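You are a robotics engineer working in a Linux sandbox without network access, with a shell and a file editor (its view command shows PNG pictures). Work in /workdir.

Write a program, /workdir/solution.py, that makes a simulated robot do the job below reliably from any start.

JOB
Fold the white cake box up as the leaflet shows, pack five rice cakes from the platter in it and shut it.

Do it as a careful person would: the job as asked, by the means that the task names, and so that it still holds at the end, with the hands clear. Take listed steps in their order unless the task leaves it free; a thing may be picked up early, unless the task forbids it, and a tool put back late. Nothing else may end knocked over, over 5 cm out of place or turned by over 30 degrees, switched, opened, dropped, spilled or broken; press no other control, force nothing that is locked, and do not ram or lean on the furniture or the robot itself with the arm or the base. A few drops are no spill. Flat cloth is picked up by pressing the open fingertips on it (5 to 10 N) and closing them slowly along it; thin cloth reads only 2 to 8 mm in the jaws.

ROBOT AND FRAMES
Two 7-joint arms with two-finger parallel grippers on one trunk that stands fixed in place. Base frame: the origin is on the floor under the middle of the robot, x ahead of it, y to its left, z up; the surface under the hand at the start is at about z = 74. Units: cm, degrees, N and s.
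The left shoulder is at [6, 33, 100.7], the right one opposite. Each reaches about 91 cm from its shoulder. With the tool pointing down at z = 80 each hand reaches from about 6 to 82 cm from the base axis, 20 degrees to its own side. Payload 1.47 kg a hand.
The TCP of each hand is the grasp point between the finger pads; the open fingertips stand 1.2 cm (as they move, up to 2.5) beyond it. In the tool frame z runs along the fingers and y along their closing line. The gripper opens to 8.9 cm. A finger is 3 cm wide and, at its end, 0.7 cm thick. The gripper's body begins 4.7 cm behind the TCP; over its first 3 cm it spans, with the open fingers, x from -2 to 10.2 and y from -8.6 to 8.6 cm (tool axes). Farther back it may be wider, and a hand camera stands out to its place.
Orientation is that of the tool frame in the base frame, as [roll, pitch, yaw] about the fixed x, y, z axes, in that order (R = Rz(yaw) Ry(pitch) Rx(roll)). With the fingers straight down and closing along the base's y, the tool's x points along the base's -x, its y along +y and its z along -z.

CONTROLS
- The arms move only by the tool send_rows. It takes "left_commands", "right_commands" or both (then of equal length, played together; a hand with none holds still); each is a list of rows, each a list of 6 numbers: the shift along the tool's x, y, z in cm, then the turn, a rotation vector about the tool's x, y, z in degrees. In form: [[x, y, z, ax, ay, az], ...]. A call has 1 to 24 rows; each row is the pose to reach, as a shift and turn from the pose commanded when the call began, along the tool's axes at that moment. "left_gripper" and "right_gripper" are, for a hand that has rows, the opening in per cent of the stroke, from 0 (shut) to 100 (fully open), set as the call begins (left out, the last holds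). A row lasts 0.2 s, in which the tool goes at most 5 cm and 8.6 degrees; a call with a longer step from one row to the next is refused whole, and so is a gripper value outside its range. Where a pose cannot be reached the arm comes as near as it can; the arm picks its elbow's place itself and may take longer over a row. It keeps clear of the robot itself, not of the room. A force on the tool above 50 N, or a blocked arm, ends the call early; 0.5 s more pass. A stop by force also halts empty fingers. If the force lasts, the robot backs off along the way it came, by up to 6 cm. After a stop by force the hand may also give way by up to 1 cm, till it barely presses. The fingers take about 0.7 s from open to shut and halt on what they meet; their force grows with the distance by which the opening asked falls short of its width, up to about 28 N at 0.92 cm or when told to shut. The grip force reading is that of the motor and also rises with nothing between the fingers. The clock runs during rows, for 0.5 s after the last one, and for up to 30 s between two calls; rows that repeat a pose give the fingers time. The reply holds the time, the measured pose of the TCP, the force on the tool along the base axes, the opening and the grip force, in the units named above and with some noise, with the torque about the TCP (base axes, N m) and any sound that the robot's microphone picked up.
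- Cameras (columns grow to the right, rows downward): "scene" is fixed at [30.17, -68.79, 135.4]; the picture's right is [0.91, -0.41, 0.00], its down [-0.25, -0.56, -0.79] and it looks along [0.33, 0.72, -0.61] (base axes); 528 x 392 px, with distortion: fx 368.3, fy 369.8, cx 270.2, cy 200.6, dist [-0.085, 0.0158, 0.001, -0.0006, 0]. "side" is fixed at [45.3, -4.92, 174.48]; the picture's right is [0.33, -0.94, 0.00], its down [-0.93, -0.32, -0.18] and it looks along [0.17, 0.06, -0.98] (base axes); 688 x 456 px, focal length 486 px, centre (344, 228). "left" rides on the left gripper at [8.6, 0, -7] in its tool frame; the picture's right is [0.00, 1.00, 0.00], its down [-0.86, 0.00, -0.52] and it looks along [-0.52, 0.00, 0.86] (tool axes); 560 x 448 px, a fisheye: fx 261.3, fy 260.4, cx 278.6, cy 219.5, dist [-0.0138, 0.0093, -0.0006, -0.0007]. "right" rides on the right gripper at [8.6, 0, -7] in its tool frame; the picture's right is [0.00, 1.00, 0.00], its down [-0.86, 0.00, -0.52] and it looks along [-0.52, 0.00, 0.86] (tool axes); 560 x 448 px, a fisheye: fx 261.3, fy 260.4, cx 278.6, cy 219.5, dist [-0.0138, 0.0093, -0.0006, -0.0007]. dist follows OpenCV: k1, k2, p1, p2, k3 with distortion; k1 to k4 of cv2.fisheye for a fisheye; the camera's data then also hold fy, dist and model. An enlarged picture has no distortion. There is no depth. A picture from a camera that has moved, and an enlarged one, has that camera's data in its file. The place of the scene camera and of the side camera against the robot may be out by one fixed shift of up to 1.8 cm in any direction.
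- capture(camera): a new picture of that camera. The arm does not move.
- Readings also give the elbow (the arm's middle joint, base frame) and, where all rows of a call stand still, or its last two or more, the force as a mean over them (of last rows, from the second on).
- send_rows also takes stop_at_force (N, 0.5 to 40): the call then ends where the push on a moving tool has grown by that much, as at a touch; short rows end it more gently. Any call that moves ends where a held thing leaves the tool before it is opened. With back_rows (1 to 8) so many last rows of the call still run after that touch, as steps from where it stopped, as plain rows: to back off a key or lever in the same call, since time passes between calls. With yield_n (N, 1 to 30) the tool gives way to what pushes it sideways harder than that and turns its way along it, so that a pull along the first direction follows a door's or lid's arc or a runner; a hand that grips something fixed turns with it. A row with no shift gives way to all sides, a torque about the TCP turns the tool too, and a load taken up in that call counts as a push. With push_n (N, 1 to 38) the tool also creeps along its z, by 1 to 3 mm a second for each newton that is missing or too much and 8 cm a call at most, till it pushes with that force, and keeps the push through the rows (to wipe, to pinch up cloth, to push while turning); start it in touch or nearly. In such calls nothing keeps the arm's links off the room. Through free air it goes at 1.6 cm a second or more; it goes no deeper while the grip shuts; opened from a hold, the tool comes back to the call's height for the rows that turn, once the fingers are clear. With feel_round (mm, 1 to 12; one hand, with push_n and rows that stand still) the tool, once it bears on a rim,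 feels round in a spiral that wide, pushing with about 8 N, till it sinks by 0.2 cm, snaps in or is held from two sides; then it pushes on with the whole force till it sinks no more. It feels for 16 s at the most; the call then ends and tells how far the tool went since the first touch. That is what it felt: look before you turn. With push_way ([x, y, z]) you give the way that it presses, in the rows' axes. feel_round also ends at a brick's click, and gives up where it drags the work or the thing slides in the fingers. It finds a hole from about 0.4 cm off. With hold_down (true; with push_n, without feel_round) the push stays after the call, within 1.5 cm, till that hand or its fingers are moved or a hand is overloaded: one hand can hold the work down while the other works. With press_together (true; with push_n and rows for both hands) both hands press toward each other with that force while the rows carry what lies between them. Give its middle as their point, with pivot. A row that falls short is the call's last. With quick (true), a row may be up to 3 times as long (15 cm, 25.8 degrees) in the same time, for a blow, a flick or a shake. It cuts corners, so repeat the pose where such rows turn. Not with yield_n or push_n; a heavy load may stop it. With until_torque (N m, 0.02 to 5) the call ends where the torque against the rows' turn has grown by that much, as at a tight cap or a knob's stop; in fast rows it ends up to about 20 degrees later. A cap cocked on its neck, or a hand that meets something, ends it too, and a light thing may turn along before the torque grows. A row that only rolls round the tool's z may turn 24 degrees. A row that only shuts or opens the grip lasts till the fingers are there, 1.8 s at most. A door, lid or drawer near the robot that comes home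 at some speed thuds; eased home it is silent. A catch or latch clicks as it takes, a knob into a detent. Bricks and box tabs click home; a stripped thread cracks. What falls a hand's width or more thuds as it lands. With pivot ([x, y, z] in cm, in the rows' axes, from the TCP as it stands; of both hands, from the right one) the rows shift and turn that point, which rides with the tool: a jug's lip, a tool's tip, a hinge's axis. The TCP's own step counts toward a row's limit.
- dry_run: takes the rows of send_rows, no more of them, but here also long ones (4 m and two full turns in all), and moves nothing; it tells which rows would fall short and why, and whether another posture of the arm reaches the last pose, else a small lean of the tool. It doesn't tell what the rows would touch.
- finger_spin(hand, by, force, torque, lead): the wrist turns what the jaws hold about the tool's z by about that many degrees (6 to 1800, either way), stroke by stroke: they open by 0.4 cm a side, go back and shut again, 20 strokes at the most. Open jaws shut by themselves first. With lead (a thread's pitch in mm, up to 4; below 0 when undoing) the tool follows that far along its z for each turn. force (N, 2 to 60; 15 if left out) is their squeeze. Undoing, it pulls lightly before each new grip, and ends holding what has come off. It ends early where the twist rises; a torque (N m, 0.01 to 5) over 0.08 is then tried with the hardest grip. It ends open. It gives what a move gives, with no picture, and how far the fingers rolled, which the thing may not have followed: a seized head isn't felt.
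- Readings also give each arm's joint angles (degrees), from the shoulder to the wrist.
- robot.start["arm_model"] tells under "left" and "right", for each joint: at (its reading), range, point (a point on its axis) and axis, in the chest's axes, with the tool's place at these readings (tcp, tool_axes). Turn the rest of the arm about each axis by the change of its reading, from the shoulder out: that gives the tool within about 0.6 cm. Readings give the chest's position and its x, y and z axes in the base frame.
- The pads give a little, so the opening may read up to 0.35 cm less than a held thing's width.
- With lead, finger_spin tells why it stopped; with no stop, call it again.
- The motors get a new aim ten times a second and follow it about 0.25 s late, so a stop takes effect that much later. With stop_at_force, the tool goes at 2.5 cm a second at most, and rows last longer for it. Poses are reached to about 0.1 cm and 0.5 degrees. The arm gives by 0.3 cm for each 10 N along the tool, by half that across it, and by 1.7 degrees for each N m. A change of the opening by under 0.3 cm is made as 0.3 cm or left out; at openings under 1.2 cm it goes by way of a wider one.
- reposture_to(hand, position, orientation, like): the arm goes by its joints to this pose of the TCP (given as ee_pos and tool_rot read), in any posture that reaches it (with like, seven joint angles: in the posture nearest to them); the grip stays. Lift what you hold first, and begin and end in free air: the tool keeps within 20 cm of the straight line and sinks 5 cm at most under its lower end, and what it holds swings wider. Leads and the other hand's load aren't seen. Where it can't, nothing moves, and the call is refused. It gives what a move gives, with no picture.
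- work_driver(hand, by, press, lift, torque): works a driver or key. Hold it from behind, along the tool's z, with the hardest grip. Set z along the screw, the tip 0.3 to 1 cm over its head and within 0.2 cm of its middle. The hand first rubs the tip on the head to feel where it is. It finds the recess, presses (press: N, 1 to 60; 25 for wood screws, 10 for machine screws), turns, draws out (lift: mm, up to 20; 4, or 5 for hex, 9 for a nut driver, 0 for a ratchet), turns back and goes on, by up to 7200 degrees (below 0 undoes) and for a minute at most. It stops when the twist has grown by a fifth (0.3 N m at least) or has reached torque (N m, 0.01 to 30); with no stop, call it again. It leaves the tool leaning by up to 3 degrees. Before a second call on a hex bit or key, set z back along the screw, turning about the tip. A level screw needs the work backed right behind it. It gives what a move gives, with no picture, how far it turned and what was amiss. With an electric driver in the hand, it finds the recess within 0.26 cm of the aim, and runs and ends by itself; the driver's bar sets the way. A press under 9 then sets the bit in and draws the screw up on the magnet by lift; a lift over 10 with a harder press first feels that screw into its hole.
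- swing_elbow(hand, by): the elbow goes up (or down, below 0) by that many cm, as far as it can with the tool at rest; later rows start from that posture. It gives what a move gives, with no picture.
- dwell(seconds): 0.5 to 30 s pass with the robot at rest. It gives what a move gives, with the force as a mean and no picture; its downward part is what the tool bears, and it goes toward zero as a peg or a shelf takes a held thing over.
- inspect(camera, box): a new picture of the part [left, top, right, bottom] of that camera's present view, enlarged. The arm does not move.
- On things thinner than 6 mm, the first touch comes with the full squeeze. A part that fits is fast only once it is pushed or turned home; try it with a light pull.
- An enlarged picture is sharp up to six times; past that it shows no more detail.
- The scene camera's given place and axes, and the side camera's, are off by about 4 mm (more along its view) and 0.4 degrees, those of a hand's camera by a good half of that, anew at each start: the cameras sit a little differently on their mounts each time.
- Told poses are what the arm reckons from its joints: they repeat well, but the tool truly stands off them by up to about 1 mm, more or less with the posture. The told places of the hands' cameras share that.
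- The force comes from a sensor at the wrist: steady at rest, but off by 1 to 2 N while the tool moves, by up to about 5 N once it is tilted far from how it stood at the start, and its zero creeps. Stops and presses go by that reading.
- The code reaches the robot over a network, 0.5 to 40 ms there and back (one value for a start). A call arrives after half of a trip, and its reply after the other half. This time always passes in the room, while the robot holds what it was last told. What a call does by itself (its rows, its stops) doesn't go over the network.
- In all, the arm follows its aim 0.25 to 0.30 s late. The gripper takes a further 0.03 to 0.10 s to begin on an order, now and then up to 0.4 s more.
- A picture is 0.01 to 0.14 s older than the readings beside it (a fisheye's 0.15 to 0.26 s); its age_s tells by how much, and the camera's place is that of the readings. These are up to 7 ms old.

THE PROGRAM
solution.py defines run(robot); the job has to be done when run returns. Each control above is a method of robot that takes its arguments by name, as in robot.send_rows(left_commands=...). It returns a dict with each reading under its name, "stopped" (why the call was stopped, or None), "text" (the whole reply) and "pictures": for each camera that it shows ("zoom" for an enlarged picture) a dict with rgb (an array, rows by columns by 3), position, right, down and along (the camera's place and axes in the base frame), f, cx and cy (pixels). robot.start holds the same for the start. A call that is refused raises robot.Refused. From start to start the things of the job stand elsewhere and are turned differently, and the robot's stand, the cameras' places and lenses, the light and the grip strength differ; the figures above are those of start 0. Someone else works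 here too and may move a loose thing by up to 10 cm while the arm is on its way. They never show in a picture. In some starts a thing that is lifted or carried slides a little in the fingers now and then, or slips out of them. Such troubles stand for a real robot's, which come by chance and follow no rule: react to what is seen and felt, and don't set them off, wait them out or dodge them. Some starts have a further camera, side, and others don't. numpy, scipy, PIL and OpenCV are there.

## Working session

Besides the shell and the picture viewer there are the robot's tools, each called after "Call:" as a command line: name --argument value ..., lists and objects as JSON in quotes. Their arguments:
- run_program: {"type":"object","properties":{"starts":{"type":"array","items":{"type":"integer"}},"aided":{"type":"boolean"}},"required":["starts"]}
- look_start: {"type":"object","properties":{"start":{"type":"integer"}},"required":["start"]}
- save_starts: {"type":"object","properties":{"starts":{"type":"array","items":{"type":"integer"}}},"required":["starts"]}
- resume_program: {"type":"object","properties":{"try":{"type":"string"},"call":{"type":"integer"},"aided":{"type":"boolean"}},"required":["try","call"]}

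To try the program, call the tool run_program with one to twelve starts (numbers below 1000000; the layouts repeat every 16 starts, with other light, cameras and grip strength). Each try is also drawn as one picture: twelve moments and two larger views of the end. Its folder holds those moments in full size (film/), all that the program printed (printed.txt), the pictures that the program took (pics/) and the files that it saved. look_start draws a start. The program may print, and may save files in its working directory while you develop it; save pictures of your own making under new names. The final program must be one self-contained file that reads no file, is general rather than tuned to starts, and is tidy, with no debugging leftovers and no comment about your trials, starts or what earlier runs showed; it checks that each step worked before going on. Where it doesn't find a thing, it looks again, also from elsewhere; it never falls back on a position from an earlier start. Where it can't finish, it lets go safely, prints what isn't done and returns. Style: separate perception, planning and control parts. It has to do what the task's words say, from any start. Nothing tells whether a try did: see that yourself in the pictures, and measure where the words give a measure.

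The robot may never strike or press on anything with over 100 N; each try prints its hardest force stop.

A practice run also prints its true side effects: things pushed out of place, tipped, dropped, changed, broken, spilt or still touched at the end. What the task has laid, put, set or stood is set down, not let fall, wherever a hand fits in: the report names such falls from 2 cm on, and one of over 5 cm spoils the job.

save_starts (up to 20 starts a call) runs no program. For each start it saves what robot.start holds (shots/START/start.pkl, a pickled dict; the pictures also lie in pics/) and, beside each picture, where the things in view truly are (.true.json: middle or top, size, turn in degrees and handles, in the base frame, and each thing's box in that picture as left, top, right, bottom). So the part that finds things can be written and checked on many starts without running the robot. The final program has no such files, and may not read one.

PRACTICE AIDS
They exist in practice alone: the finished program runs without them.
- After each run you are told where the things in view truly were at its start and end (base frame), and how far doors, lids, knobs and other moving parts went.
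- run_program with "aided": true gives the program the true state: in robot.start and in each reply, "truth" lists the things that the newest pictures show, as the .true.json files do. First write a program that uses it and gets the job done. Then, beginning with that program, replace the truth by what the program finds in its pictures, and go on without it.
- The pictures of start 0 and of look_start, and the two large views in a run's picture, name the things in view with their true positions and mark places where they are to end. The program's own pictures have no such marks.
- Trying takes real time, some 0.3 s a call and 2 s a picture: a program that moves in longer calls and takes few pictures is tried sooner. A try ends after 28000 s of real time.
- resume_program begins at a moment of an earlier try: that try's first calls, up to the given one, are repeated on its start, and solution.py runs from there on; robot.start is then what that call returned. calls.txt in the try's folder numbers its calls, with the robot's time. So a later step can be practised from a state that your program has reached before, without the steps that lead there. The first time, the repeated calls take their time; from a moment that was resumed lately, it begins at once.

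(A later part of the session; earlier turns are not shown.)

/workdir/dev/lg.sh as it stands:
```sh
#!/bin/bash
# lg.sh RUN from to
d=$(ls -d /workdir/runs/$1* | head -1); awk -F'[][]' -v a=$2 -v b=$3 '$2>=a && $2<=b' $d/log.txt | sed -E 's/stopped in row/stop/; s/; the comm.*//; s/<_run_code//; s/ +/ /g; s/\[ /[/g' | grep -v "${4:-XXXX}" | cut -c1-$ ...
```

```bash
cd /workdir && cat src/10_box.py src/20_perception.py
```

```text
# ======================================================================================
# Model of the box
#
# Box frame: origin on the table under the middle of the floor, x to the box's right,
# y towards the lid, z up.  Panel outlines are given for the flat blank.
# ======================================================================================

CARD = 0.3                # thickness of the card
SIDE_X = 8.65             # creases of the side walls
END_Y = 8.15              # creases of the front and the back wall
WALL = 4.82               # height of the walls, from crease to crease
WALL_TOP = 0.66           # strip between the front wall and the inner wall
INNER = 4.67              # height of the inner wall
WING_X = 8.25             # creases of the lid's wings
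LID = 15.28               # length of the lid
TUCK = 3.9                # width of the wings and of the flap
EAR_Y = 7.85              # creases of the ears
EAR = {-1: 5.95, 1: 5.45}  # length of the front (-1) and the back (1) ears
RIM_Z = WALL + CARD       # top of the finished tray
FRONT_Y = -END_Y + WALL_TOP / 2   # middle of the finished, double front wall
FLAP_Y = END_Y + WALL + LID

CAKES = 5
CAKE_WIDTH = 4.4
CAKE_HEIGHT = 2.2
PLATTER_RADIUS = 11.5
PLATTER_HEIGHT = 1.0
CAKE_PLACES = [(-4.3, 3.7), (4.3, 3.7), (-4.3, -2.7), (4.3, -2.7), (0.0, 0.5)]


class Panel(NamedTuple):
    parent: str           # the panel that it hangs on
    hinge: np.ndarray     # a point of its crease
    out: np.ndarray       # direction from the crease into the panel
    outline: np.ndarray


def build_panels():
    def panel(parent, hinge, out, outline):
        return Panel(parent, vec(*hinge, CARD / 2), out, np.array(outline, float))

    def mirrored(half):
        return half + [(-x, y) for x, y in reversed(half)]

    top, inner, edge = -END_Y - WALL, -END_Y - WALL - WALL_TOP, -END_Y - WALL - WALL_TOP - INNER
    back = END_Y + WALL
    panels = {
        "floor": panel(None, (0, 0), X, mirrored([(SIDE_X, -END_Y), (SIDE_X, END_Y)])),
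        "front": panel("floor", (0, -END_Y), -Y, mirrored([(8.8, -END_Y), (8.8, top)])),
        "top": panel("front", (0, top), -Y, mirrored([(8.4, top), (8.4, inner)])),
        "inner": panel("top", (0, inner), -Y, mirrored([(8.35, inner), (8.1, edge)])),
        "back": panel("floor", (0, END_Y), Y, mirrored([(SIDE_X, END_Y), (SIDE_X, back)])),
        "lid": panel("back", (0, back), Y, mirrored([(WING_X, back), (WING_X, FLAP_Y)])),
        "flap": panel("lid", (0, FLAP_Y), Y, mirrored([(7.7, FLAP_Y), (6.55, FLAP_Y + TUCK)])),
    }
    wing = [(8.25, 13.55), (9.0, 13.75), (9.8, 14.3), (10.6, 15.15), (11.4, 16.4),
            (12.15, 17.95), (12.15, 26.1), (8.25, 27.5)]
    tab = [(3.0, edge), (3.2, edge - 0.35), (6.3, edge - 0.35), (6.5, edge)]
    for s in (1, -1):
        panels["tab", s] = panel("inner", (s * 4.75, edge), -Y, np.multiply(tab, (s, 1)))
        side = [(SIDE_X, -EAR_Y), (13.45, -EAR_Y), (13.45, EAR_Y), (SIDE_X, EAR_Y)]
        panels["side", s] = panel("floor", (s * SIDE_X, 0), s * X, np.multiply(side, (s, 1)))
        panels["wing", s] = panel("lid", (s * WING_X, 22), s * X, np.multiply(wing, (s, 1)))
        for end in (1, -1):
            tip = EAR_Y + EAR[end]
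            ear = [(8.95, EAR_Y), (8.95, tip), (12.2, tip), (13.25, tip - 2), (13.25, EAR_Y)]
            panels["ear", s, end] = panel(("side", s), (0, end * EAR_Y), end * Y, np.multiply(ear, (s, end)))
    return panels


PANELS = build_panels()
LOCKED_FRONT = {"front": 89.5, "top": 82, "inner": 98}
SHUT_LID = {"back": 89, "lid": 91}


def fold_states(crease, box):
    """The states near which a crease, with those that bend along with it, may be found."""
    if crease == "front":
        curled = [{"front": a, "top": 1.5 * a, "inner": 3} for a in range(3, 50, 6)]
        return curled + [{"front": a, "top": a + 6, "inner": 35} for a in range(30, 76, 9)] + [LOCKED_FRONT]
    if crease == "back" and box.angles["lid"]:
        return [{"back": a, "lid": b} for a in range(89, 20, -10) for b in range(91, 0, -11) if b < 1.4 * a]
    return [{crease: a} for a in range(4, 120, 8)]


def lineage(name):
    """A panel and all that it hangs on, up to the floor."""
    return [name] + lineage(PANELS[name].parent) if name else []


class Box:
    """Where the box lies and how far each of its creases is folded."""

    def __init__(self, place, table, angles=()):
        self.place = np.array(place, float)      # x, y and yaw in the base frame
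        self.table = table
        self.angles = {**dict.fromkeys(PANELS, 0.0), **dict(angles)}

    def at(self, place):
        return Box(place, self.table, self.angles)

    def folded(self, angles):
        return Box(self.place, self.table, {**self.angles, **angles})

    @property
    def axes(self):
        return rotation(Z * self.place[2])

    @property
    def origin(self):
        return vec(*self.place[:2], self.table)

    def to_base(self, points):
        return self.origin + points @ self.axes.T

    def to_box(self, points):
        return (points - self.origin) @ self.axes

    def pose(self, pose):
        return Pose(self.to_base(pose.p), self.axes @ pose.R)

    @cached_property
    def frames(self):
        """For each panel, the pose that takes it from the flat blank to where it stands in the box frame."""
        frames = {None: Pose(np.zeros(3), np.eye(3))}
        for name, panel in PANELS.items():
            own = frames[None].turned(panel.hinge, np.cross(panel.out, Z) * self.angles[name])
            p, R = frames[panel.parent]
            frames[name] = Pose(p + R @ own.p, R @ own.R)
        return frames

    def corners(self, name):
        """A panel's outline in the box frame."""
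        outline, (p, R) = PANELS[name].outline, self.frames[name]
        return p + np.column_stack([outline, np.full(len(outline), CARD / 2)]) @ R.T

    def edge_points(self, step=1.0):
        """Points along the edges of all panels, in the box frame."""
        return np.vstack([along_polygon(self.corners(name), step) for name in PANELS])

    def holds(self, point, clearance=0.0):
        """Whether a point lies over the floor, that far from the walls."""
        x, y, _ = self.to_box(point)
        return abs(x) < SIDE_X - clearance and -END_Y + clearance + WALL_TOP < y < END_Y

    def distance_to(self, other):
        """How far the floor's corners lie from those of another box."""
        corners = self.corners("floor")
        return norm(self.to_base(corners) - other.to_base(corners)).max()


# ======================================================================================
# Perception
#
# The card is told from the table by its tint, which shadows and sun leave nearly alone.
# ======================================================================================

NOMINAL_TABLE = 74.0
WOOD_TINT = 0.19          # by how much the table is warmer than the card
CELL = 0.5                # of the maps of the table
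MAP_X, MAP_Y = np.arange(0, 110, CELL), np.arange(-75, 60, CELL)


def map_points(height):
    x, y = np.meshgrid(MAP_X, MAP_Y, indexing="ij")
    return np.dstack([x, y, np.full(x.shape, height)])


def map_index(points):
    return (points[..., :2] - (MAP_X[0], MAP_Y[0])) / CELL


def fill(mask, polygon, value=1):
    cv2.fillPoly(mask, [np.round(np.clip(polygon, -2000, 2000) * 16).astype(np.int32)], value, shift=4)


def grow(mask, radius):
    size = 2 * int(round(radius)) + 1
    return cv2.dilate(mask.astype(np.uint8), cv2.getStructuringElement(cv2.MORPH_ELLIPSE, (size, size))) > 0


class View:
    """The picture of a hand's fisheye camera, with what the robot hides masked out."""

    def __init__(self, hand, picture, robot_spheres, mount):
        self.hand = hand
        self.mount = mount    # how the camera truly sits: shift and turn in its own axes
        self.centre = np.array(picture["position"], float)
        self.axes = np.array([picture[key] for key in ("right", "down", "along")], float)
        self.focal, self.middle = vec(picture["f"], picture["fy"]), vec(picture["cx"], picture["cy"])
        self.distortion = np.array(picture["dist"], float)
        self.rgb = cv2.GaussianBlur(picture["rgb"].astype(np.float32), (0, 0), 0.6)
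        red, green, blue = cv2.split(self.rgb)
        self.clear = self.clear_part(robot_spheres)
        red = np.where(red > 245, np.maximum(red, green * (green / (blue + 1)) ** 0.85), red)   # clipped in the sun
        self.tint = (red - blue) / (red + blue + 10)
        wood = self.tint[(self.clear > 0) & (self.tint > 0.13) & (red > green)]
        self.tint -= (np.median(wood) if wood.size > 500 else 0.22) - WOOD_TINT
        self.purple = ((blue + red) / 2 - green) / (blue + green + 10) > 0.09
        self.purple &= (blue > 1.2 * green + 3) & (self.clear > 0)
        self.leaf = self.purple | ((green > 1.08 * red + 2) & (green > 1.08 * blue + 2))   # with its cakes
        self.black = self.rgb.max(-1) < 28

    def clear_part(self, spheres):
        rows, columns = np.indices(self.rgb.shape[:2])
        inside = np.hypot(columns - self.middle[0], rows - self.middle[1]) < 1.06 * self.focal[0]
        inside &= rows < self.middle[1] + 0.58 * self.focal[1]
        hidden = (~inside).astype(np.uint8)
        for *centre, radius in spheres:
            sight = np.array(centre) - self.centre
            if norm(sight) > radius + 2.5 and unit(sight) @ self.axes[2] > -0.2:
                u = unit(np.cross(sight, (0.1, 0.2, 1)))
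                turns = np.arange(0, 360, 30)[:, None]
                ring = cos(turns) * u + sin(turns) * np.cross(unit(sight), u)
                fill(hidden, self.project(centre + ring * (radius * 1.12 + 0.15)))
        return (1 - hidden).astype(np.float32)

    def project(self, points, mount=None):
        mount = self.mount if mount is None else mount
        seen = ((points - self.centre) @ self.axes.T - mount[:3]) @ rotation(mount[3:])
        across = norm(seen[..., :2]) + 1e-9
        angle = np.arctan2(across, seen[..., 2])
        bent = 1 + np.polyval([*self.distortion[::-1], 0], np.minimum(angle, 1.4) ** 2)
        return self.middle + self.focal * seen[..., :2] * (angle * bent / across)[..., None]

    def sample(self, image, pixels):
        at = np.atleast_2d(pixels[..., 0]).astype(np.float32), np.atleast_2d(pixels[..., 1]).astype(np.float32)
        return cv2.remap(image.astype(np.float32), *at, cv2.INTER_LINEAR).reshape(pixels.shape[:-1])

    def from_above(self, image, height):
        """An image of this view laid on the map, and which cells of the map it shows."""
        points = map_points(height)
        pixels = self.project(points)
        steep = (self.centre[2] - height) > 0.4 * norm(points - self.centre)
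        return self.sample(image, pixels), (self.sample(self.clear, pixels) > 0.99) & steep

    def shadow_map(self, box):
        """The cells of the map that the box covers or hides from this camera."""
        mask = np.zeros((len(MAP_X), len(MAP_Y)), np.uint8)
        for name in PANELS:
            rays = box.to_base(box.corners(name)) - self.centre
            cast = self.centre + rays * ((box.table - self.centre[2]) / np.minimum(rays[:, 2:], -2))
            fill(mask, map_index(cast)[:, ::-1])
        return mask > 0


TABLE, CUT, OUTSIDE, WHITE = range(4)   # what a ray can meet: cut edges are dark, outer faces vary
STEPS = np.arange(-36, 36.1, 0.5)       # pixels across an edge


def panel_planes(name):
    """The planes (normal, offset) that bound a flat panel, and the kind of surface of each."""
    outline = PANELS[name].outline
    creases = [panel for key, panel in PANELS.items() if panel.parent and name in (key, panel.parent)]
    planes, kinds = [(*Z, CARD), (*-Z, 0)], [WHITE, OUTSIDE]
    for a, b in zip(outline, np.roll(outline, -1, 0)):
        normal = unit(vec(b[1] - a[1], a[0] - b[0]))
        normal *= np.sign(normal @ (a - outline.mean(0)))
        planes.append((*normal, 0, normal @ a))
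        creased = any(abs(((a + b) / 2 - crease.hinge[:2]) @ crease.out[:2]) < 0.01 and len(crease.outline)
                      and norm(crease.hinge[:2] - (a + b) / 2) < 3 for crease in creases)
        kinds.append(OUTSIDE if creased else CUT)
    return np.array(planes), np.array(kinds)


def panel_samples(name):
    """Points along the edges of both faces of a flat panel, and the edges' directions."""
    outline, points, tangents = PANELS[name].outline, [], []
    for a, b in zip(outline, np.roll(outline, -1, 0)):
        along = np.linspace(a, b, int(norm(b - a) / 0.5) + 1)[1:-1]
        points += [(*point, z) for point in along for z in (0, CARD)]
        tangents += [(*unit(b - a), 0)] * 2 * len(along)
    return np.array(points), np.array(tangents)


PLANES = {name: panel_planes(name) for name in PANELS}
SAMPLES = {name: panel_samples(name) for name in PANELS}


def cast_rays(box, eye, targets):
    """The kind, the normal and the distance of what an eye sees towards some points (box frame)."""
    rays = unit(targets - eye)
    kinds, normals = np.full(len(rays), TABLE), np.tile(Z, (len(rays), 1))
    depths = (eye[2] + 0.2) / np.maximum(-rays[:, 2], 0.01)
    for name, (planes, surfaces) in PLANES.items():
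        p, R = box.frames[name]
        facing = planes[:, :3] @ R.T
        slopes = rays @ facing.T + 1e-12
        crossings = (planes[:, 3] - facing @ (eye - p)) / slopes
        entries = np.where(slopes < 0, crossings, -np.inf)
        entry, plane = entries.max(1), entries.argmax(1)
        hit = (entry > 0) & (entry < np.minimum(np.where(slopes > 0, crossings, np.inf).min(1), depths))
        kinds[hit], normals[hit], depths[hit] = surfaces[plane[hit]], facing[plane[hit]], entry[hit]
    kinds[(kinds == OUTSIDE) & (normals[:, 2] > 0.7)] = WHITE
    return kinds, normals, depths


class Edges:
    """The edges of some panels that a view should show, and the picture's steps near each of them."""

    def __init__(self, view, box, names=PANELS):
        self.view, eye = view, box.to_box(view.centre)
        self.panel = np.concatenate([[list(PANELS).index(name)] * len(SAMPLES[name][0]) for name in names])
        self.flat, tangents = (np.vstack([SAMPLES[name][k] for name in names]) for k in (0, 1))
        points = self.points(box)
        distance = norm(points - eye)
        across = unit(np.cross(self.points(box, tangents) - points, points - eye) + 1e-9)
        across *= distance[:, None] / view.focal[0]
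        (kind, normal, depth), (kind2, normal2, depth2) = (cast_rays(box, eye, points + s * across) for s in (1.2, -1.2))
        keep = (kind != kind2) | (np.sum(normal * normal2, 1) < 0.7) | (abs(depth - depth2) > 1.5)
        keep &= np.minimum(depth, depth2) > distance - 0.5
        keep &= view.sample(view.clear, view.project(box.to_base(points))) > 0.99
        polarity = np.where((np.minimum(kind, kind2) <= CUT) & (np.maximum(kind, kind2) == WHITE), np.sign(kind - kind2), 0)
        self.panel, self.flat, points, across, polarity = (a[keep] for a in (self.panel, self.flat, points, across, polarity))
< truncated lines 315-317 >
...f.normals = unit(view.project(box.to_base(points + across)) - self.pixels)
        self.weights = np.where(polarity, 1.0, 0.5)
        self.strengths = self.find_steps(polarity) if keep.any() else np.zeros((0, len(STEPS)))

    def find_steps(self, polarity):
        """Across each edge, how clear a step there is at each distance."""
        view, profile = self.view, self.pixels[:, None] + STEPS[:, None] * self.normals[:, None]
        tint, blue = view.sample(view.tint, profile), np.log(view.sample(view.rgb[..., 2], profile) + 10)
        rise, warming = (ndimage.gaussian_filter1d(values, 1.2, axis=1, order=1) for values in (blue, tint))
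        ahead, behind = (np.roll(ndimage.uniform_filter1d(tint, 5, axis=1), shift, 1) for shift in (-6, 6))
        white = np.clip(2.5 - 3.3 * np.where(polarity[:, None] > 0, ahead, behind) / WOOD_TINT, 0, 1)
        signed = np.maximum(polarity[:, None] * rise, -2 * polarity[:, None] * warming)
        steepness = np.where(polarity[:, None], signed, np.hypot(rise, 2 * warming))
        peaks = steepness >= ndimage.maximum_filter1d(steepness, 5, axis=1)
        peaks &= ndimage.minimum_filter1d(view.sample(view.clear, profile), 11, axis=1) > 0.99
        return peaks * np.clip((steepness - 0.012) / 0.04, 0, 1) * np.where(polarity[:, None], white, 1)

    def points(self, box, offsets=0):
        p, R = (np.array([box.frames[name][k] for name in PANELS])[self.panel] for k in (0, 1))
        return p + np.einsum("nij,nj->ni", R, self.flat + offsets)

    def shifts(self, box, mount=None):
        """By how many pixels the edges move across themselves for another state of the box."""
        return np.sum((self.view.project(box.to_base(self.points(box)), mount) - self.pixels) * self.normals, 1)

    def closeness(self, shifts, reach):
        return np.maximum(1 - ((STEPS - shifts[:, None]) / (1 + reach * self.scale[:, None])) ** 2, 0)

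    def match(self, reach):
        """For each edge, the shift to the likeliest step within a reach (cm), and its worth."""
        worth = self.strengths * self.closeness(np.zeros(len(self.scale)), reach)
        return STEPS[worth.argmax(1)], worth.max(1) * self.weights

    def support(self, shifts, reach):
        """How well the picture bears out the edges, for each row of shifts."""
        spread = np.zeros_like(self.strengths)
        for k in range(-16, 17):
            closeness = 1 - (k / 2 / (1 + reach * self.scale[:, None])) ** 2
            spread = np.maximum(spread, np.roll(self.strengths, k, 1) * closeness)
        index = np.clip(np.round(2 * (shifts - STEPS[0])).astype(int), 0, len(STEPS) - 1)
        return spread[np.arange(len(spread)), index] @ self.weights


def best_change(found, box, change, trials, costs):
    """Of some small changes to the box, the one that the pictures bear out best."""
    score = -costs
    for edges in found:
        slopes = np.array([edges.shifts(change(step)) - edges.shifts(box) for step in np.eye(trials.shape[1])])
        score += edges.support(edges.shifts(box) + trials @ slopes, 0.25)
    return change(trials[np.argmax(score)])


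def align_box(views, box, names, loose):
    """Search over grids, first for the box's place and then for the angles of its loose creases."""
    found = [Edges(view, box, names) for view in views]
    points = np.vstack([box.to_base(edges.points(box)) for edges in found] + [box.origin])
    lever = np.cross(Z, box.origin - points.mean(0)) * np.radians(1) + Z
    grid = np.array(list(itertools.product(*[np.arange(-1.5, 1.6, 0.25)] * 2, np.arange(-5, 5.1))))
    moves = grid * (1, 1, 0) + grid[:, 2:] * lever
    box = best_change(found, box, lambda move: box.at(box.place + move), moves, 0.5 * norm(grid * (1, 1, 0.3)))
    turns = np.arange(-12, 12.1)[:, None]
    for name in loose:
        box = best_change(found, box, lambda turn: box.folded({name: box.angles[name] + turn[0]}), turns, 0.5 * norm(turns))
    return box


class Fit(NamedTuple):
    box: Box
    share: float          # of the expected edge points that the pictures bear out
    firmness: float       # how many of them hold the box in its least fixed direction

    @property
    def good(self):
        return self.share > 0.45 and self.firmness > 6


def fit_box(views, box, unsure=()):
    """Refine the box's place and, a little, the angles of the panels that stand."""
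    names = [name for name in PANELS if not set(lineage(name)) & set(unsure)]
    loose = [name for name in names if box.angles[name] > 5 and "front" not in lineage(name)]
    box = align_box(views, box, names, loose)
    guess = np.concatenate([box.place, [box.angles[name] for name in loose]])
    stiffness = np.concatenate([[0.1] * 3, [0.08] * len(loose)])

    def unpack(values):
        return box.at(values[:3]).folded(dict(zip(loose, values[3:])))

    values = guess
    for reach in (0.4, 0.25):
        found = [Edges(view, unpack(values), names) for view in views]
        matches = [edges.match(reach) for edges in found]

        def residuals(values):
            trial = unpack(values)
            return np.concatenate([(edges.shifts(trial) - shifts) / edges.scale * np.sqrt(worth)
                                   for edges, (shifts, worth) in zip(found, matches)] + [(values - guess) * stiffness])

        values = least_squares(residuals, values, loss="soft_l1", f_scale=reach / 3, max_nfev=6).x
    box = unpack(values)
    found = [Edges(view, box, names) for view in views]
    worth = np.concatenate([edges.match(0.15)[1] for edges in found])
    slopes = np.vstack([np.column_stack([edges.shifts(box.at(box.place + move)) / edges.scale
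                                         for move in np.diag((1, 1, 5))]) for edges in found])
    firmness = np.linalg.eigvalsh(slopes.T * worth @ slopes)[0]
    return Fit(box, worth.sum() / (1 + sum(edges.weights.sum() for edges in found)), firmness)


def likeliest_fold(views, box, states):
    """The state of some creases, at or near one of the given ones, that the pictures show best, and by what lead."""
    creases = list(states[0])
    names = [name for name in PANELS if set(lineage(name)) & set(creases)]
    turns = np.array(list(itertools.product(np.arange(-6, 6.1, 1.5), repeat=len(creases))))
    results = []
    for state in states:
        def change(turn):
            return box.folded({crease: state[crease] + angle for crease, angle in zip(creases, turn)})

        anchor = box.folded(state)
        near = best_change([Edges(view, anchor, names) for view in views], anchor, change, turns, 0.2 * norm(turns))
        found = [Edges(view, near, names) for view in views]
        results.append((near, sum(np.sum(edges.match(0.2)[1] - 0.4 * edges.weights) for edges in found)))
    best, score = max(results, key=lambda result: result[1])
    return best, score - max(other for near, other in results
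                             if any(abs(near.angles[crease] - best.angles[crease]) > 15 for crease in creases))


def calibrate(views, box):
    """From views of the flat blank, find the table's height and how the cameras truly sit."""
    def unpack(values):
        return Box(values[:3], values[3]), dict(zip(HANDS, values[4:].reshape(2, 6)))

    values = np.concatenate([box.place, [box.table], np.zeros(12)])
    for reach in (0.8, 0.5, 0.3):
        found = [Edges(view, box) for view in views]
        matches = [edges.match(reach) for edges in found]

        def residuals(values):
            trial, mounts = unpack(values)
            return np.concatenate([(edges.shifts(trial, mounts[edges.view.hand]) - shifts) / edges.scale * np.sqrt(worth)
                                   for edges, (shifts, worth) in zip(found, matches)]
                                  + [values[4:] * 0.2] * 8 + [[(values[3] - NOMINAL_TABLE) * 0.3]] * 8)

        values = least_squares(residuals, values, loss="soft_l1", f_scale=reach / 4).x
        box, mounts = unpack(values)
        for view in views:
            view.mount = mounts[view.hand]
    return box, mounts


def search_box(views, box, yaws, radius):
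    """The box's rough place: the best match of its silhouette within a radius and some yaws."""
    evidence = []
    for view in views:
        tint, shown = view.from_above(view.tint, box.table)
        coloured = view.from_above(view.leaf | view.black, box.table)[0]
        evidence.append(np.clip(1 - 2 * np.maximum(tint / WOOD_TINT, coloured), -1, 1) * shown)
    if not any(box.angles.values()):
        views, evidence = views[:1], [sum(evidence)]
    i, j = np.round(map_index(box.origin)).astype(int)
    half = int(40 / CELL)
    anchor = map_points(0)[i, j, :2]
    near = norm(map_points(0)[..., :2] - anchor) <= radius
    best_score, best = -np.inf, box
    for yaw in yaws:
        score = 0
        for view, card in zip(views, evidence):
            shape = np.pad(view.shadow_map(box.at([*anchor, yaw])), half)[i:i + 2 * half + 1, j:j + 2 * half + 1]
            rim = shape & grow(~shape, 4)
            template = 0.15 * shape + rim - 1.0 * (grow(shape, 4) & ~shape)
            score = score + signal.fftconvolve(card, template[::-1, ::-1], "same")
        a, b = np.unravel_index(np.argmax(np.where(near, score, -np.inf)), near.shape)
        if score[a, b] > best_score:
            best_score, best = score[a, b], box.at([MAP_X[a], MAP_Y[b], yaw])
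    return best


def settle_box(views, box, unsure):
    """Fit the box again and again, until it stays where it is."""
    for _ in range(3):
        fit = fit_box(views, box, unsure)
        if fit.box.distance_to(box) < 0.7:
            break
        box = box.at(fit.box.place)
    return fit


def track_box(views, box, unsure=()):
    """Look for the box where it was, then near there, then everywhere."""
    fits = [settle_box(views, box, unsure)]
    for turn, radius in ((48, 14), (180, 50)):
        if fits[-1].good and fits[-1].share > 0.6:
            break
        fits.append(settle_box(views, search_box(views, box, box.place[2] + np.arange(-turn, turn, 4), radius), unsure))
    return max(fits, key=lambda fit: (fit.good, fit.share))


def disc(radius, size):
    offsets = CELL * np.arange(-int(size / CELL), int(size / CELL) + 1)
    return np.clip((radius - np.hypot(*np.meshgrid(offsets, offsets))) / CELL + 0.5, 0, 1)


def platter_match(views, box):
    """For each cell of the map, how well the platter's leaf fits there."""
    evidence = 0
    for view in views:
        leaf, shown = view.from_above(view.leaf, box.table + PLATTER_HEIGHT)
        evidence = evidence + (2 * leaf - 1) * (shown & ~grow(view.shadow_map(box), 2))
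    return signal.fftconvolve(np.clip(evidence, -1, 1), disc(PLATTER_RADIUS - 1, PLATTER_RADIUS), "same")


class Site:
    """A map of the table: where it is free, and how high things stand on it."""

    def __init__(self, views, box):
        self.table = box.table
        match = platter_match(views, box)
        if match.max() < 300:
            raise Setback("the platter isn't seen")
        self.platter = map_points(box.table).reshape(-1, 3)[np.argmax(match)]
        wood = self.under_platter()
        for view in views:
            tint, shown = view.from_above(view.tint, box.table)
            wood = wood | (shown & (tint > 0.55 * WOOD_TINT)) | view.shadow_map(box)
        labels = ndimage.label(ndimage.binary_opening(wood, iterations=2))[0]
        wood = ndimage.binary_fill_holes(labels == 1 + np.argmax(np.bincount(labels.ravel())[1:]))
        middle = wood.any(0) & (abs(MAP_Y) < 45)
        slope, edge = stats.siegelslopes(MAP_X[wood.argmax(0)][middle], MAP_Y[middle])
        self.support = map_points(0) @ (1, -slope, 0) - edge     # how far behind the table's front edge
        self.blocked = ~ndimage.binary_closing(wood, iterations=3) & (self.support > 6)
        self.draw()

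    def under_platter(self):
        return norm(map_points(self.table) - self.platter) < PLATTER_RADIUS

    def draw(self):
        distance, platter = ndimage.distance_transform_edt, self.under_platter()
        self.height = np.where(platter, PLATTER_HEIGHT + CAKE_HEIGHT, np.minimum(1.5 * CELL * distance(self.blocked), 35))
        self.room = CELL * (distance(~(self.blocked | platter)) - distance(self.blocked | platter))

    def track_platter(self, views, box):
        """Follow the platter if the views show it elsewhere; gives how far it has moved."""
        match, points = platter_match(views, box), map_points(self.table)
        match[norm(points - self.platter) > 15] = -np.inf
        if match.max() < 150 or match.max() < self.read(np.maximum(match, -1e4), self.platter[None])[0] + 100:
            return 0.0
        before, self.platter = self.platter, points.reshape(-1, 3)[np.argmax(match)]
        self.draw()
        return norm(self.platter - before)

    @staticmethod
    def read(layer, points):
        return ndimage.map_coordinates(layer, np.moveaxis(map_index(points), -1, 0), order=1, mode="nearest")

    def headroom(self, postures, ignored=0.0):
        """For each pose, how far the arm stays above the things taller than `ignored`."""
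        spheres = postures.spheres
        height = self.read(self.height, spheres)
        height[height < ignored + 0.05] = 0
        gaps = spheres[..., 2] - spheres[..., 3] - self.table - height
        return np.where((height > 0) | (spheres[..., 3] > 1), gaps, np.inf).min(1)


def find_cakes(view, box, site):
    """The cakes in a view, each as the middle of its underside."""
    middle = 0.55 * CAKE_HEIGHT
    level = box.table + PLATTER_HEIGHT + middle
    purple = ndimage.binary_fill_holes(ndimage.binary_closing(view.purple, iterations=2))
    share, shown = view.from_above(purple, level)
    template, points, cakes = disc(CAKE_WIDTH / 2, CAKE_WIDTH), map_points(level), []
    cover = signal.fftconvolve(share * shown, template / template.sum(), "same")
    while cover.max() > 0.45:
        point = points.reshape(-1, 3)[np.argmax(cover)]
        for _ in range(3):
            near = norm(points - point) < CAKE_WIDTH / 2 + 0.5
            point = np.average(points[near], 0, share[near] + 1e-6)
        cover[norm(points - points.reshape(-1, 3)[np.argmax(cover)]) < 0.8 * CAKE_WIDTH] = 0
        on_platter = norm((point - site.platter)[:2]) < PLATTER_RADIUS
        base = box.table + (PLATTER_HEIGHT if on_platter else CARD if box.holds(point) else 0)
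        ray = point - view.centre
        cake = view.centre + ray * (base + middle - view.centre[2]) / ray[2] - Z * middle
        if on_platter or (site.read(site.room, cake[None])[0] > -3 and site.read(site.support, cake[None])[0] > 0):
            cakes.append(cake)
    return cakes


def cake_in_hand(view, pose):
    """Whether a hand's own view shows a cake between its fingers."""
    top = np.array(list(itertools.product(np.arange(-1.5, 1.6, 0.25), (-0.8, -0.4, 0, 0.4, 0.8), [1.2])))
    return view.sample(view.purple, view.project(pose.p + top @ pose.R.T)).mean() > 0.35
```

```bash
cd /workdir && for d in runs/05[6-9]*; do echo "## $d"; grep -E "lift_lid r|lift_lid l|raise_lid [rl]" $d/log.txt | sed -E 's/ +/ /g' | cut -c1-150 | head -9; done; ls runs | grep start2
```

```text
## runs/056_start7
## runs/057_start7
## runs/058_start0
## runs/058_start1
[345] wait<lift_lid l p[-0.25 -9.35 6.69] F[ 1.7 -1.7 14.7] w0.0/21.7 r p[ 0.05 18.87 20.41] F[-0.6 1.4 0.9] w0.31/25.1 
[347] grip<lift_lid r p[-0. 25.39 14.15] F[0.5 0.3 1.2] w3.0/0.3 lid=5 
[365] wait<raise_lid l p[-0.13 -9.47 6.65] F[ 1.6 -1.5 14.5] w0.0/21.5 r p[-0.02 10.59 16.58] F[-0.2 1.7 1.9] w0.0/22.1 
## runs/058_start10
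[302] wait<lift_lid l p[-0.14 -9.62 6.72] F[ 1.5 -0.3 14.3] w0.0/16.0 r p[ 0.04 18.89 20.4 ] F[-0.1 1.5 -0.3] w0.32/17.6 
[304] grip<lift_lid r p[ 0.01 25.43 14.07] F[ 0.3 0.2 -0.2] w3.0/0.1 lid=4 
[337] wait<raise_lid l p[ 0.01 -9.75 4.38] F[-0.7 -1.2 -2.7] w0.0/16.2 r p[ 0. 10.66 16.65] F[0.9 3.3 1.8] w0.0/16.9 
[357] wait<raise_lid l p[-0.02 -9.54 4.52] F[-0.9 1.3 -0.1] w0.0/16.2 r p[-0. 10.43 16.39] F[ 1.2 1.1 -0.1] w0.0/17.3 lid=11 
## runs/058_start6
[402] wait<lift_lid l p[-0.16 -9.46 6.65] F[ 1.4 -1.3 15. ] w0.0/22.6 r p[ 0.05 18.81 20.47] F[-0.3 1.4 0.1] w0.29/24.8 lid=12 
[404] grip<lift_lid r p[ 0.02 25.42 14.12] F[-0.2 -0.2 0.2] w2.99/0.0 lid=1 
[422] wait<raise_lid l p[-0.09 -9.48 6.66] F[ 1.7 -0.8 14.2] w0.0/22.7 r p[-0.04 10.61 16.6 ] F[-0.4 0.5 0.1] w0.0/22.9 
## runs/059_start0
[356] wait<lift_lid l p[-0.12 -9.23 6.79] F[ 0.9 -4.2 11.6] w0.0/20.7 r p[ 0. 18.92 20.34] F[-0.8 0.7 -0.1] w0.32/25.1 lid=12 
[358] grip<lift_lid r p[ 0.02 25.47 13.98] F[ 0.4 -0.1 -0.2] w3.0/0.0 H12 lid=1 
[380] wait<raise_lid l p[-0.1 -9.06 6.76] F[ 1.7 -4. 12.2] w0.0/20.7 r p[ 0.19 10.56 16.66] F[0.3 0.1 0.8] w0.0/23.5 
## runs/059_start2
[372] wait<lift_lid l p[-0.22 -9.32 6.88] F[ 0.3 -2.4 12.3] w0.0/22.4 r p[-0.12 18.86 20.39] F[0. 2.2 0.1] w0.27/24.7 
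[374] grip<lift_lid r p[-0.08 25.4 14.16] F[ 0.1 0.9 -0.1] w3.0/0.2 H12 lid=22 
[395] wait<raise_lid l p[-0.16 -9.19 6.81] F[ 0.6 -0.4 11.7] w0.0/22.0 r p[-0.04 10.63 16.65] F[-0.2 1.9 0.7] w0.0/22.6 
[419] wait<raise_lid l p[-0.01 -9.15 6.78] F[ 2.6 0.4 13.3] w0.0/22.5 r p[ 0.1 10.33 17.02] F[ 1.6 -0.4 7.6] w0.0/22.4 
## runs/059_start3
[330] wait<lift_lid l p[-0.2 -9.03 6.89] F[ 0.6 1.7 13.4] w0.0/21.1 r p[-0.05 18.94 20.31] F[-0.5 2.1 0.6] w0.27/23.5 lid=13 
[332] grip<lift_lid r p[ 0.01 25.51 14.04] F[-0.4 0.8 -0.1] w3.0/0.5 H13 lid=1 
[354] wait<raise_lid l p[-0.12 -9.12 6.87] F[ 1.2 1.3 13.8] w0.0/21.4 r p[ 0.14 10.56 16.69] F[-0.6 1.9 0.2] w0.0/22.3 
## runs/059_start4
[355] wait<lift_lid l p[-0.17 -9.03 6.85] F[ 1.2 -0.4 13.4] w0.0/22.0 r p[-0.03 18.94 20.46] F[0.3 1.3 0.5] w0.28/25.2 
[357] grip<lift_lid r p[ 0.01 25.46 14.14] F[0.5 0.1 0.3] w3.0/0.1 H13 lid=1 
[378] wait<raise_lid l p[-0.18 -9.03 6.85] F[ 2.2 -0.3 11.9] w0.0/21.6 r p[ 0.11 10.6 16.73] F[-0.3 0.2 -0.8] w0.0/22.4 
## runs/059_start5
[430] wait<lift_lid l p[-0.09 -9.07 6.59] F[ 1.5 1.1 11.6] w0.0/20.7 r p[ 0.04 18.93 20.45] F[-0.6 1.3 0.4] w0.32/24.8 lid=12 
[432] grip<lift_lid r p[ 0.03 25.46 14.13] F[0.4 0.6 0.2] w3.0/0.5 H11 lid=1 
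[455] wait<raise_lid l p[-0.1 -9.16 6.57] F[ 1.9 0.8 12.3] w0.0/20.6 r p[ 0.05 10.55 16.52] F[ 0. 1.1 -0.6] w0.0/22.7 
## runs/059_start7
[472] wait<lift_lid l p[-0.17 -9.08 6.6 ] F[ 1.1 -1.1 10.9] w0.0/21.6 r p[ 0.03 18.91 20.39] F[-0.8 1. 0.6] w0.33/24.3 lid=12 
[474] grip<lift_lid r p[ 0.01 25.44 14.11] F[-0.4 -0. 0.5] w3.0/0.1 H11 lid=-1 
[496] wait<raise_lid l p[-0.16 -9.16 6.57] F[ 1.6 -1.2 11.3] w0.0/21.7 r p[ 0.04 10.53 16.53] F[-0.2 0.8 0.4] w0.0/23.0 
005_start2
007_start2
008_start2
009_start2
010_start2
011_start2
012_start2
013_start2
014_start2
015_start2
016_start2
029_start2
059_start2
```

```bash
cd /workdir && for d in runs/058_start1 runs/058_start6 runs/059_start*; do echo "## $d"; grep -E "lift_lid +[rl] p|=== done 1[012]" $d/log.txt | sed -E 's/ +/ /g; s/err.*belief.*true front/true front/' | cut -c1-170 | head -7; done; W=200 bash dev/lg.sh 059_start2 146 192 "press<\|descend\|route"
```

```text
## runs/058_start1
[331] === done 10 true front=90 top=81 inner=98 flap=64 s+=89 w+=92 e++=88 e+-=90 s-=89 w-=94 e-+=87 e--=90 clicks 2
[345] wait<lift_lid l p[-0.25 -9.35 6.69] F[ 1.7 -1.7 14.7] w0.0/21.7 r p[ 0.05 18.87 20.41] F[-0.6 1.4 0.9] w0.31/25.1 
[347] grip<lift_lid r p[-0. 25.39 14.15] F[0.5 0.3 1.2] w3.0/0.3 lid=5 
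[351] === done 11 true front=90 top=82 inner=98 lid=3 flap=60 s+=89 w+=92 e++=88 e+-=90 s-=89 w-=94 e-+=87 e--=90 clicks 2
[370] === done 12 true front=90 top=82 inner=98 lid=4 flap=60 s+=89 w+=92 e++=88 e+-=90 s-=89 w-=94 e-+=87 e--=90 clicks 2
## runs/058_start6
[388] === done 10 true front=90 top=81 inner=98 flap=64 s+=90 w+=90 e++=88 e+-=90 s-=89 w-=93 e-+=87 e--=90 clicks 2
[402] wait<lift_lid l p[-0.16 -9.46 6.65] F[ 1.4 -1.3 15. ] w0.0/22.6 r p[ 0.05 18.81 20.47] F[-0.3 1.4 0.1] w0.29/24.8 lid=12 
[404] grip<lift_lid r p[ 0.02 25.42 14.12] F[-0.2 -0.2 0.2] w2.99/0.0 lid=1 
[408] === done 11 true front=90 top=82 inner=97 flap=61 s+=90 w+=90 e++=88 e+-=90 s-=89 w-=93 e-+=87 e--=90 clicks 2
[427] === done 12 true front=90 top=82 inner=97 flap=61 s+=90 w+=90 e++=88 e+-=90 s-=89 w-=93 e-+=87 e--=90 clicks 2
## runs/059_start0
[338] === done 10 true front=90 top=81 inner=98 flap=64 s+=90 w+=90 e++=88 e+-=90 s-=89 w-=95 e-+=86 e--=90 clicks 2
[356] wait<lift_lid l p[-0.12 -9.23 6.79] F[ 0.9 -4.2 11.6] w0.0/20.7 r p[ 0. 18.92 20.34] F[-0.8 0.7 -0.1] w0.32/25.1 lid=12 
[358] grip<lift_lid r p[ 0.02 25.47 13.98] F[ 0.4 -0.1 -0.2] w3.0/0.0 H12 lid=1 
[362] === done 11 true front=90 top=81 inner=98 flap=61 s+=90 w+=90 e++=88 e+-=90 s-=89 w-=95 e-+=86 e--=90 clicks 2
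[385] === done 12 true front=89 top=83 inner=96 flap=61 s+=90 w+=90 e++=88 e+-=90 s-=89 w-=95 e-+=86 e--=90 clicks 2
## runs/059_start2
[355] === done 10 true front=90 top=81 inner=98 flap=65 s+=89 w+=91 e++=88 e+-=90 s-=89 w-=94 e-+=87 e--=90 clicks 2
[372] wait<lift_lid l p[-0.22 -9.32 6.88] F[ 0.3 -2.4 12.3] w0.0/22.4 r p[-0.12 18.86 20.39] F[0. 2.2 0.1] w0.27/24.7 
[374] grip<lift_lid r p[-0.08 25.4 14.16] F[ 0.1 0.9 -0.1] w3.0/0.2 H12 lid=22 
[378] === done 11 true front=90 top=81 inner=98 lid=22 flap=58 s+=89 w+=91 e++=88 e+-=90 s-=89 w-=94 e-+=87 e--=90 clicks 2
[424] === done 12 true front=89 top=86 inner=93 lid=38 flap=65 s+=89 w+=91 e++=88 e+-=90 s-=89 w-=94 e-+=87 e--=90 clicks 2
## runs/059_start3
[313] === done 10 true front=90 top=81 inner=98 flap=64 s+=90 w+=93 e++=88 e+-=90 s-=89 w-=97 e-+=87 e--=90 clicks 2
[330] wait<lift_lid l p[-0.2 -9.03 6.89] F[ 0.6 1.7 13.4] w0.0/21.1 r p[-0.05 18.94 20.31] F[-0.5 2.1 0.6] w0.27/23.5 lid=13 
[332] grip<lift_lid r p[ 0.01 25.51 14.04] F[-0.4 0.8 -0.1] w3.0/0.5 H13 lid=1 
[336] === done 11 true front=89 top=83 inner=96 flap=62 s+=90 w+=93 e++=88 e+-=90 s-=89 w-=97 e-+=87 e--=90 clicks 2
[359] === done 12 true front=89 top=85 inner=94 flap=62 s+=90 w+=93 e++=88 e+-=90 s-=89 w-=97 e-+=87 e--=90 clicks 2
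## runs/059_start4
[336] === done 10 true front=90 top=81 inner=98 flap=65 s+=90 w+=94 e++=87 e+-=90 s-=89 w-=92 e-+=88 e--=90 clicks 2
[355] wait<lift_lid l p[-0.17 -9.03 6.85] F[ 1.2 -0.4 13.4] w0.0/22.0 r p[-0.03 18.94 20.46] F[0.3 1.3 0.5] w0.28/25.2 
[357] grip<lift_lid r p[ 0.01 25.46 14.14] F[0.5 0.1 0.3] w3.0/0.1 H13 lid=1 
[361] === done 11 true front=89 top=86 inner=93 flap=62 s+=90 w+=94 e++=87 e+-=90 s-=89 w-=92 e-+=88 e--=90 clicks 2
[383] === done 12 true front=89 top=86 inner=93 flap=62 s+=90 w+=94 e++=87 e+-=90 s-=89 w-=92 e-+=88 e--=90 clicks 2
## runs/059_start5
[412] === done 10 true front=90 top=81 inner=98 flap=64 s+=89 w+=91 e++=87 e+-=90 s-=89 w-=93 e-+=87 e--=90 clicks 2
[430] wait<lift_lid l p[-0.09 -9.07 6.59] F[ 1.5 1.1 11.6] w0.0/20.7 r p[ 0.04 18.93 20.45] F[-0.6 1.3 0.4] w0.32/24.8 lid=12 
[432] grip<lift_lid r p[ 0.03 25.46 14.13] F[0.4 0.6 0.2] w3.0/0.5 H11 lid=1 
[436] === done 11 true front=89 top=85 inner=94 flap=62 s+=89 w+=91 e++=87 e+-=90 s-=89 w-=93 e-+=87 e--=90 clicks 2
[460] === done 12 true front=89 top=85 inner=94 flap=62 s+=89 w+=91 e++=87 e+-=90 s-=89 w-=93 e-+=87 e--=90 clicks 2
## runs/059_start7
[453] === done 10 true front=90 top=80 inner=98 flap=62 s+=89 w+=90 e++=88 e+-=90 s-=89 w-=92 e-+=89 e--=90 clicks 2
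[472] wait<lift_lid l p[-0.17 -9.08 6.6 ] F[ 1.1 -1.1 10.9] w0.0/21.6 r p[ 0.03 18.91 20.39] F[-0.8 1. 0.6] w0.33/24.3 lid=12 
[474] grip<lift_lid r p[ 0.01 25.44 14.11] F[-0.4 -0. 0.5] w3.0/0.1 H11 lid=-1 
[478] === done 11 true front=89 top=82 inner=97 flap=62 s+=89 w+=90 e++=88 e+-=90 s-=89 w-=92 e-+=89 e--=90 clicks 2
[501] === done 12 true front=89 top=83 inner=96 flap=62 s+=89 w+=90 e++=88 e+-=90 s-=89 w-=92 e-+=89 e--=90 clicks 2
[146] look moved 0.48 0.75/36 [47.15 -12.45 165.58] err [-0.3 -0.2 0.6] true [47.4, -12.3, 74.1] 165.0 tilt 0
[146] fold e--=84 clear 12 true e--=88
[146] === done 4 err [-0.3 -0.2 0.6] true [47.4, -12.3, 74.1] 165.0 tilt 0 belief s+=86 e+-=86 s-=86 e--=84 true s+=84 e++=-6 e+-=88 s-=85 e-+=-6 e--=88 clicks 0
[146] === step 5 fold in the right back ear
[146] team right 3.2
[147] travel<go_to r p[-4.21 29.4 26.09] F[-0.1 -0.1 0.2] w4.2/0.2 
[148] travel<go_to l p[-0.02 -9.22 9.39] F[0.2 -0.1 0. ] w0.0/21.6 
[149] travel<go_to r p[14.46 13.37 11.26] F[0. 0.2 0.1] w4.2/0.0 
[151] look moved 0.21 0.60/55 [47.21 -12.41 164.94] err [-0.2 -0.1 -0.1] true [47.4, -12.3, 74.1] 165.0 tilt 0
[160] look moved 0.13 0.58/38 0.59/38 0.59/38 [47.31 -12.41 164.81] err [-0.2 -0.1 -0.2] true [47.5, -12.3, 74.1] 165.0 tilt 0
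[163] fold_ear r p[6.71 3.92 4.49] F[0.5 0.4 -0.3] w4.2/0.9 H18 s+=87 e++=136 
[164] fold_ear r p[7.1 3.99 4.56] F[-0.4 -0.4 0.5] w3.33/0.4 H18 e++=147 
[165] wait<fold_ear l p[-0.06 -5.94 2.51] F[4.6 -2. 17.4] w0.0/21.4 r p[7.1 3.99 4.56] F[-0.3 -0.1 0.5] w3.33/0.8 
[166] withdraw<disengage r p[7.14 3.93 11.6 ] F[0.3 -0.1 0.1] w3.27/0.2 H17 s+=85 e++=88 
[167] withdraw<disengage l p[0.22 -8.72 7.86] F[0.3 -0.1 0. ] w0.0/21.0 
[169] look moved 0.31 0.54/47 0.54/47 0.54/47 [47.44 -12.52 165.51] err [-0.1 -0.2 -0.5] true [47.5, -12.3, 74.1] 166.0 tilt 0
[169] fold e++=90 clear 16 true e++=88
[169] === done 5 err [-0.1 -0.2 -0.5] true [47.5, -12.3, 74.1] 166.0 tilt 0 belief s+=82 e++=90 e+-=91 s-=85 e--=88 true s+=85 e++=88 e+-=88 s-=84 e-+=-6 e--=88 clicks 0
[169] === step 6 fold in the left back ear
[169] team right 3.2
[171] travel<go_to l p[0.01 -9.28 9.42] F[0.2 -0. 0. ] w0.0/21.4 
[172] travel<go_to r p[-14.55 13.44 11.28] F[0.2 0.1 0.1] w4.2/0.0 
[174] look moved 0.08 0.73/67 [47.38 -12.52 165.4 ] err [-0.1 -0.2 -0.6] true [47.5, -12.3, 74.1] 166.0 tilt 0
[183] look moved 0.07 0.65/43 [47.42 -12.49 165.33] err [-0.2 -0.1 0.3] true [47.6, -12.4, 74.1] 165.0 tilt 0
[186] fold_ear r p[-6.74 3.92 4.51] F[-2. 1.1 -0.2] w4.23/1.5 H18 s-=92 e-+=134 
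[187] fold_ear r p[-7.17 3.84 4.6 ] F[-1.2 -0. 1.2] w3.33/1.2 H17 e-+=147 
[188] wait<fold_ear l p[-0.13 -5.87 2.53] F[4.9 -1.6 17.3] w0.0/21.8 r p[-7.17 3.88 4.57] F[-1.3 -0.5 1.1] w3.33/1.8 
[189] withdraw<disengage r p[-7.15 3.95 11.49] F[-0.1 -0.1 0.3] w3.24/0.1 H17 s-=85 e-+=87 
[190] withdraw<disengage l p[0.05 -8.67 7.87] F[0.5 0. -0.2] w0.0/21.8 
[192] look moved 0.34 0.71/69 [47.28 -12.55 164.39] err [-0.1 -0.2 -0.6] true [47.4, -12.3, 74.1] 165.0 tilt 0
[192] fold e-+=92 clear 14 true e-+=87
[192] === done 6 err [-0.1 -0.2 -0.6] true [47.4, -12.3, 74.1] 165.0 tilt 0 belief s+=86 e++=90 e+-=92 s-=86 e-+=92 e--=88 true s+=85 e++=88 e+-=88 s-=85 e-+=87 e--=88 clicks 0
[192] === step 7 roll the front wall over its ears
[192] team left front 3.1
```

```bash
cd /workdir && ls runs/059_start2/film runs/059_start2/pics | head -40; ls runs/059_start2/pics | tail -8; cat dev/tv.py; grep -n "back=" runs/059_start0/log.txt | sed -E 's/ +/ /g' | cut -c1-140 | head -20
```

```text
runs/059_start2/film:
00_0s.png
01_41s.png
02_79s.png
03_124s.png
04_182s.png
05_262s.png
06_334s.png
07_467s.png
08_661s.png
09_814s.png
10_952s.png
11_1066s.png

runs/059_start2/pics:
000_left.json
000_left.png
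000_right.json
000_right.png
000_scene.json
000_scene.png
000_side.json
000_side.png
007_left.json
007_left.png
008_right.json
008_right.png
012_left.json
012_left.png
013_right.json
013_right.png
017_left.json
017_left.png
018_right.json
018_right.png
025_left.json
025_left.png
026_right.json
026_right.png
041_left.json
627_left.json
627_left.png
628_right.json
628_right.png
639_left.json
639_left.png
640_right.json
640_right.png
import pickle,json,sys,time,glob
for f in sorted(glob.glob('/workdir/src/[012]*.py')): exec(open(f).read())
np.set_printoptions(suppress=True,linewidth=200,precision=2)
def spheres_of(s):
    return np.vstack([Postures(h,[Pose(np.array(s[h+'_ee_pos']),Rotation.from_euler('xyz',s[h+'_tool_rot'],degrees=True).as_matrix())],s[h+'_gripper_width']).spheres[0] for h in HANDS])
def start(i):
    s=pickle.load(open(f'/workdir/shots/{i}/start.pkl','rb')); T={}; C=[]
    for c in s['pictures']:
        for t in json.load(open(f'/workdir/shots/{i}/pics/000_{c}.true.json'))['things']:
            T[t['name']]=t
            if t['name']=='rice cake': C.append(t['centre'])
    return [View(h,s['pictures'][h],spheres_of(s),np.zeros(6)) for h in HANDS],T,np.array(C)
def draw(v,box=None,unsure=()):
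    im=(v.rgb*(.6+.4*v.clear[...,None])).astype('u1')[...,::-1].copy()
    if box:
        e=Edges(v,box); w=e.match(.15)[1]/e.weights
        for p,k,q in zip(e.pixels,w,e.weights): cv2.circle(im,tuple(np.round(p*16).astype(int)),20 if q==1 else 14,(0,0,255) if k<.4 else (0,255,0) if q==1 else (255,200,0),-1,cv2.LINE_AA,4)
    return im
def sheet(ims,cols,scale=1):
    ims=ims+[ims[0]*0]*(-len(ims)%cols); M=np.vstack([np.hstack(ims[k:k+cols]) for k in range(0,len(ims),cols)])
    cv2.imwrite('/workdir/pics/m.png',cv2.resize(M,None,fx=scale,fy=scale,interpolation=cv2.INTER_AREA))
from PIL import Image
def looks(run):
    run=str(run)
    d=sorted(glob.glob(f'/workdir/runs/{run}*'))[0]; L=pickle.load(open(d+'/looks.pkl','rb'))
    fs={}
    for f in sorted(glob.glob(d+'/pics/*_left.json')+glob.glob(d+'/pics/*_right.json')):
        j=json.load(open(f)); fs.setdefault(tuple(np.round(j['position'],1)),[]).append((f,j))
    allf=[x for v in fs.values() for x in v]; used=set()
    for l in L:
        c=sorted([(round(float(norm(np.array(j['position'])-l['pic']['position'])),1),f in used,f) for f,j in allf if f.endswith(l['hand']+'.json')],key=lambda x:(x[0]>.1,x[1],x[2]))
        l['file']=c[0][2][:-4]+'png'; used.add(c[0][2]); l['run']=run
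    return L
def view(l,mount=None): return View(l['hand'],{**l['pic'],'rgb':np.array(Image.open(l['file']).convert('RGB'))},l['spheres'],l['mount'] if mount is None else mount)
def belief(l): return Box(l['place'],l['table'],l['angles'])
def text(im,t): cv2.putText(im,t,(4,16),0,.55,(0,255,255),1,cv2.LINE_AA); return im

def truebox(l):
    t=l['tbox']; return Box([*t['centre'][:2],t['yaw']],l['table'],l['tang'])
def pairs(run):
    L=[l for l in looks(run) if l['place'] is not None]
    return [(a,b) for a,b in zip(L,L[1:]) if b['n']==a['n']+1 and a['hand']=='left' and b['hand']=='right']
376:[362] fold back=16 clear 139 true 
377:[362] === done 11 err [0.1 0.1 0.4] true [47.8, -3.1, 74.1] 164.0 tilt 0 belief front=91 top=80 inner=96 back=16 flap=62 s+=91 w+=88 e++
400:[385] fold back=34 clear 126 true 
401:[385] === done 12 err [0.1 0.2 0.2] true [48.0, -2.9, 74.1] 164.0 tilt 0 belief front=91 top=80 inner=96 back=34 flap=66 s+=86 w+=86 e++
404:[386] travel<go_to l p[ -7.75 -28.1 20.87] F[-0.4 -0.5 -0.7] w0.0/20.9 back=36 
429:[409] === done 13 err [-0. 0.1 0.7] true [48.0, -2.9, 74.1] 164.0 tilt 0 belief front=91 top=80 inner=96 back=35 flap=66 s+=90 w+=89 e++
457:[433] === done 14 err [0. 0. 0.4] true [48.0, -2.9, 74.1] 164.0 tilt 0 belief front=91 top=80 inner=96 back=35 flap=65 s+=90 w+=89 e++=8
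484:[456] === done 15 err [-0. 0.1 0.7] true [48.0, -2.9, 74.1] 164.0 tilt 0 belief front=91 top=80 inner=96 back=35 flap=65 s+=90 w+=89 e++
511:[480] === done 16 err [-0.1 0.1 0.6] true [48.0, -2.9, 74.1] 164.0 tilt 0 belief front=91 top=80 inner=96 back=35 flap=65 s+=90 w+=89 e+
539:[505] === done 17 err [-0.1 0.1 0.6] true [48.0, -2.9, 74.1] 164.0 tilt 0 belief front=91 top=80 inner=96 back=35 flap=65 s+=90 w+=90 e+
557:[523] shut_lid<_run_code r p[ 0.04 11.41 12.22] F[0.9 0.1 1.1] w8.04/0.2 H13 back=87 
558:[524] feel<shut_lid r p[0.11 5.78 7.66] F[0.9 1.1 1.5] w8.04/0.2 H12 back=90 lid=62 e++=90 
563:[530] shut_lid<_run_code l p[ 0. -7.69 10.52] F[-1.6 -7.5 -0.4] w0.0/20.1 back=88 lid=64 flap=112 
564:[531] shut_lid<_run_code l p[ 0. -9.31 7.24] F[-1.1 -3.7 -1.2] w0.0/20.2 r p[0.06 4.87 6.81] F[0.4 0.7 2.8] w8.0/1.3 back=90 lid=80 flap
573:[540] fold back=88 lid=94 clear 210 true back=89 lid=92
574:[540] === done 18 err [ 0. 0.1 -0.8] true [48.2, -2.7, 74.1] 165.0 tilt 0 belief front=91 top=80 inner=96 back=88 lid=94 flap=90 s+=97 w
```

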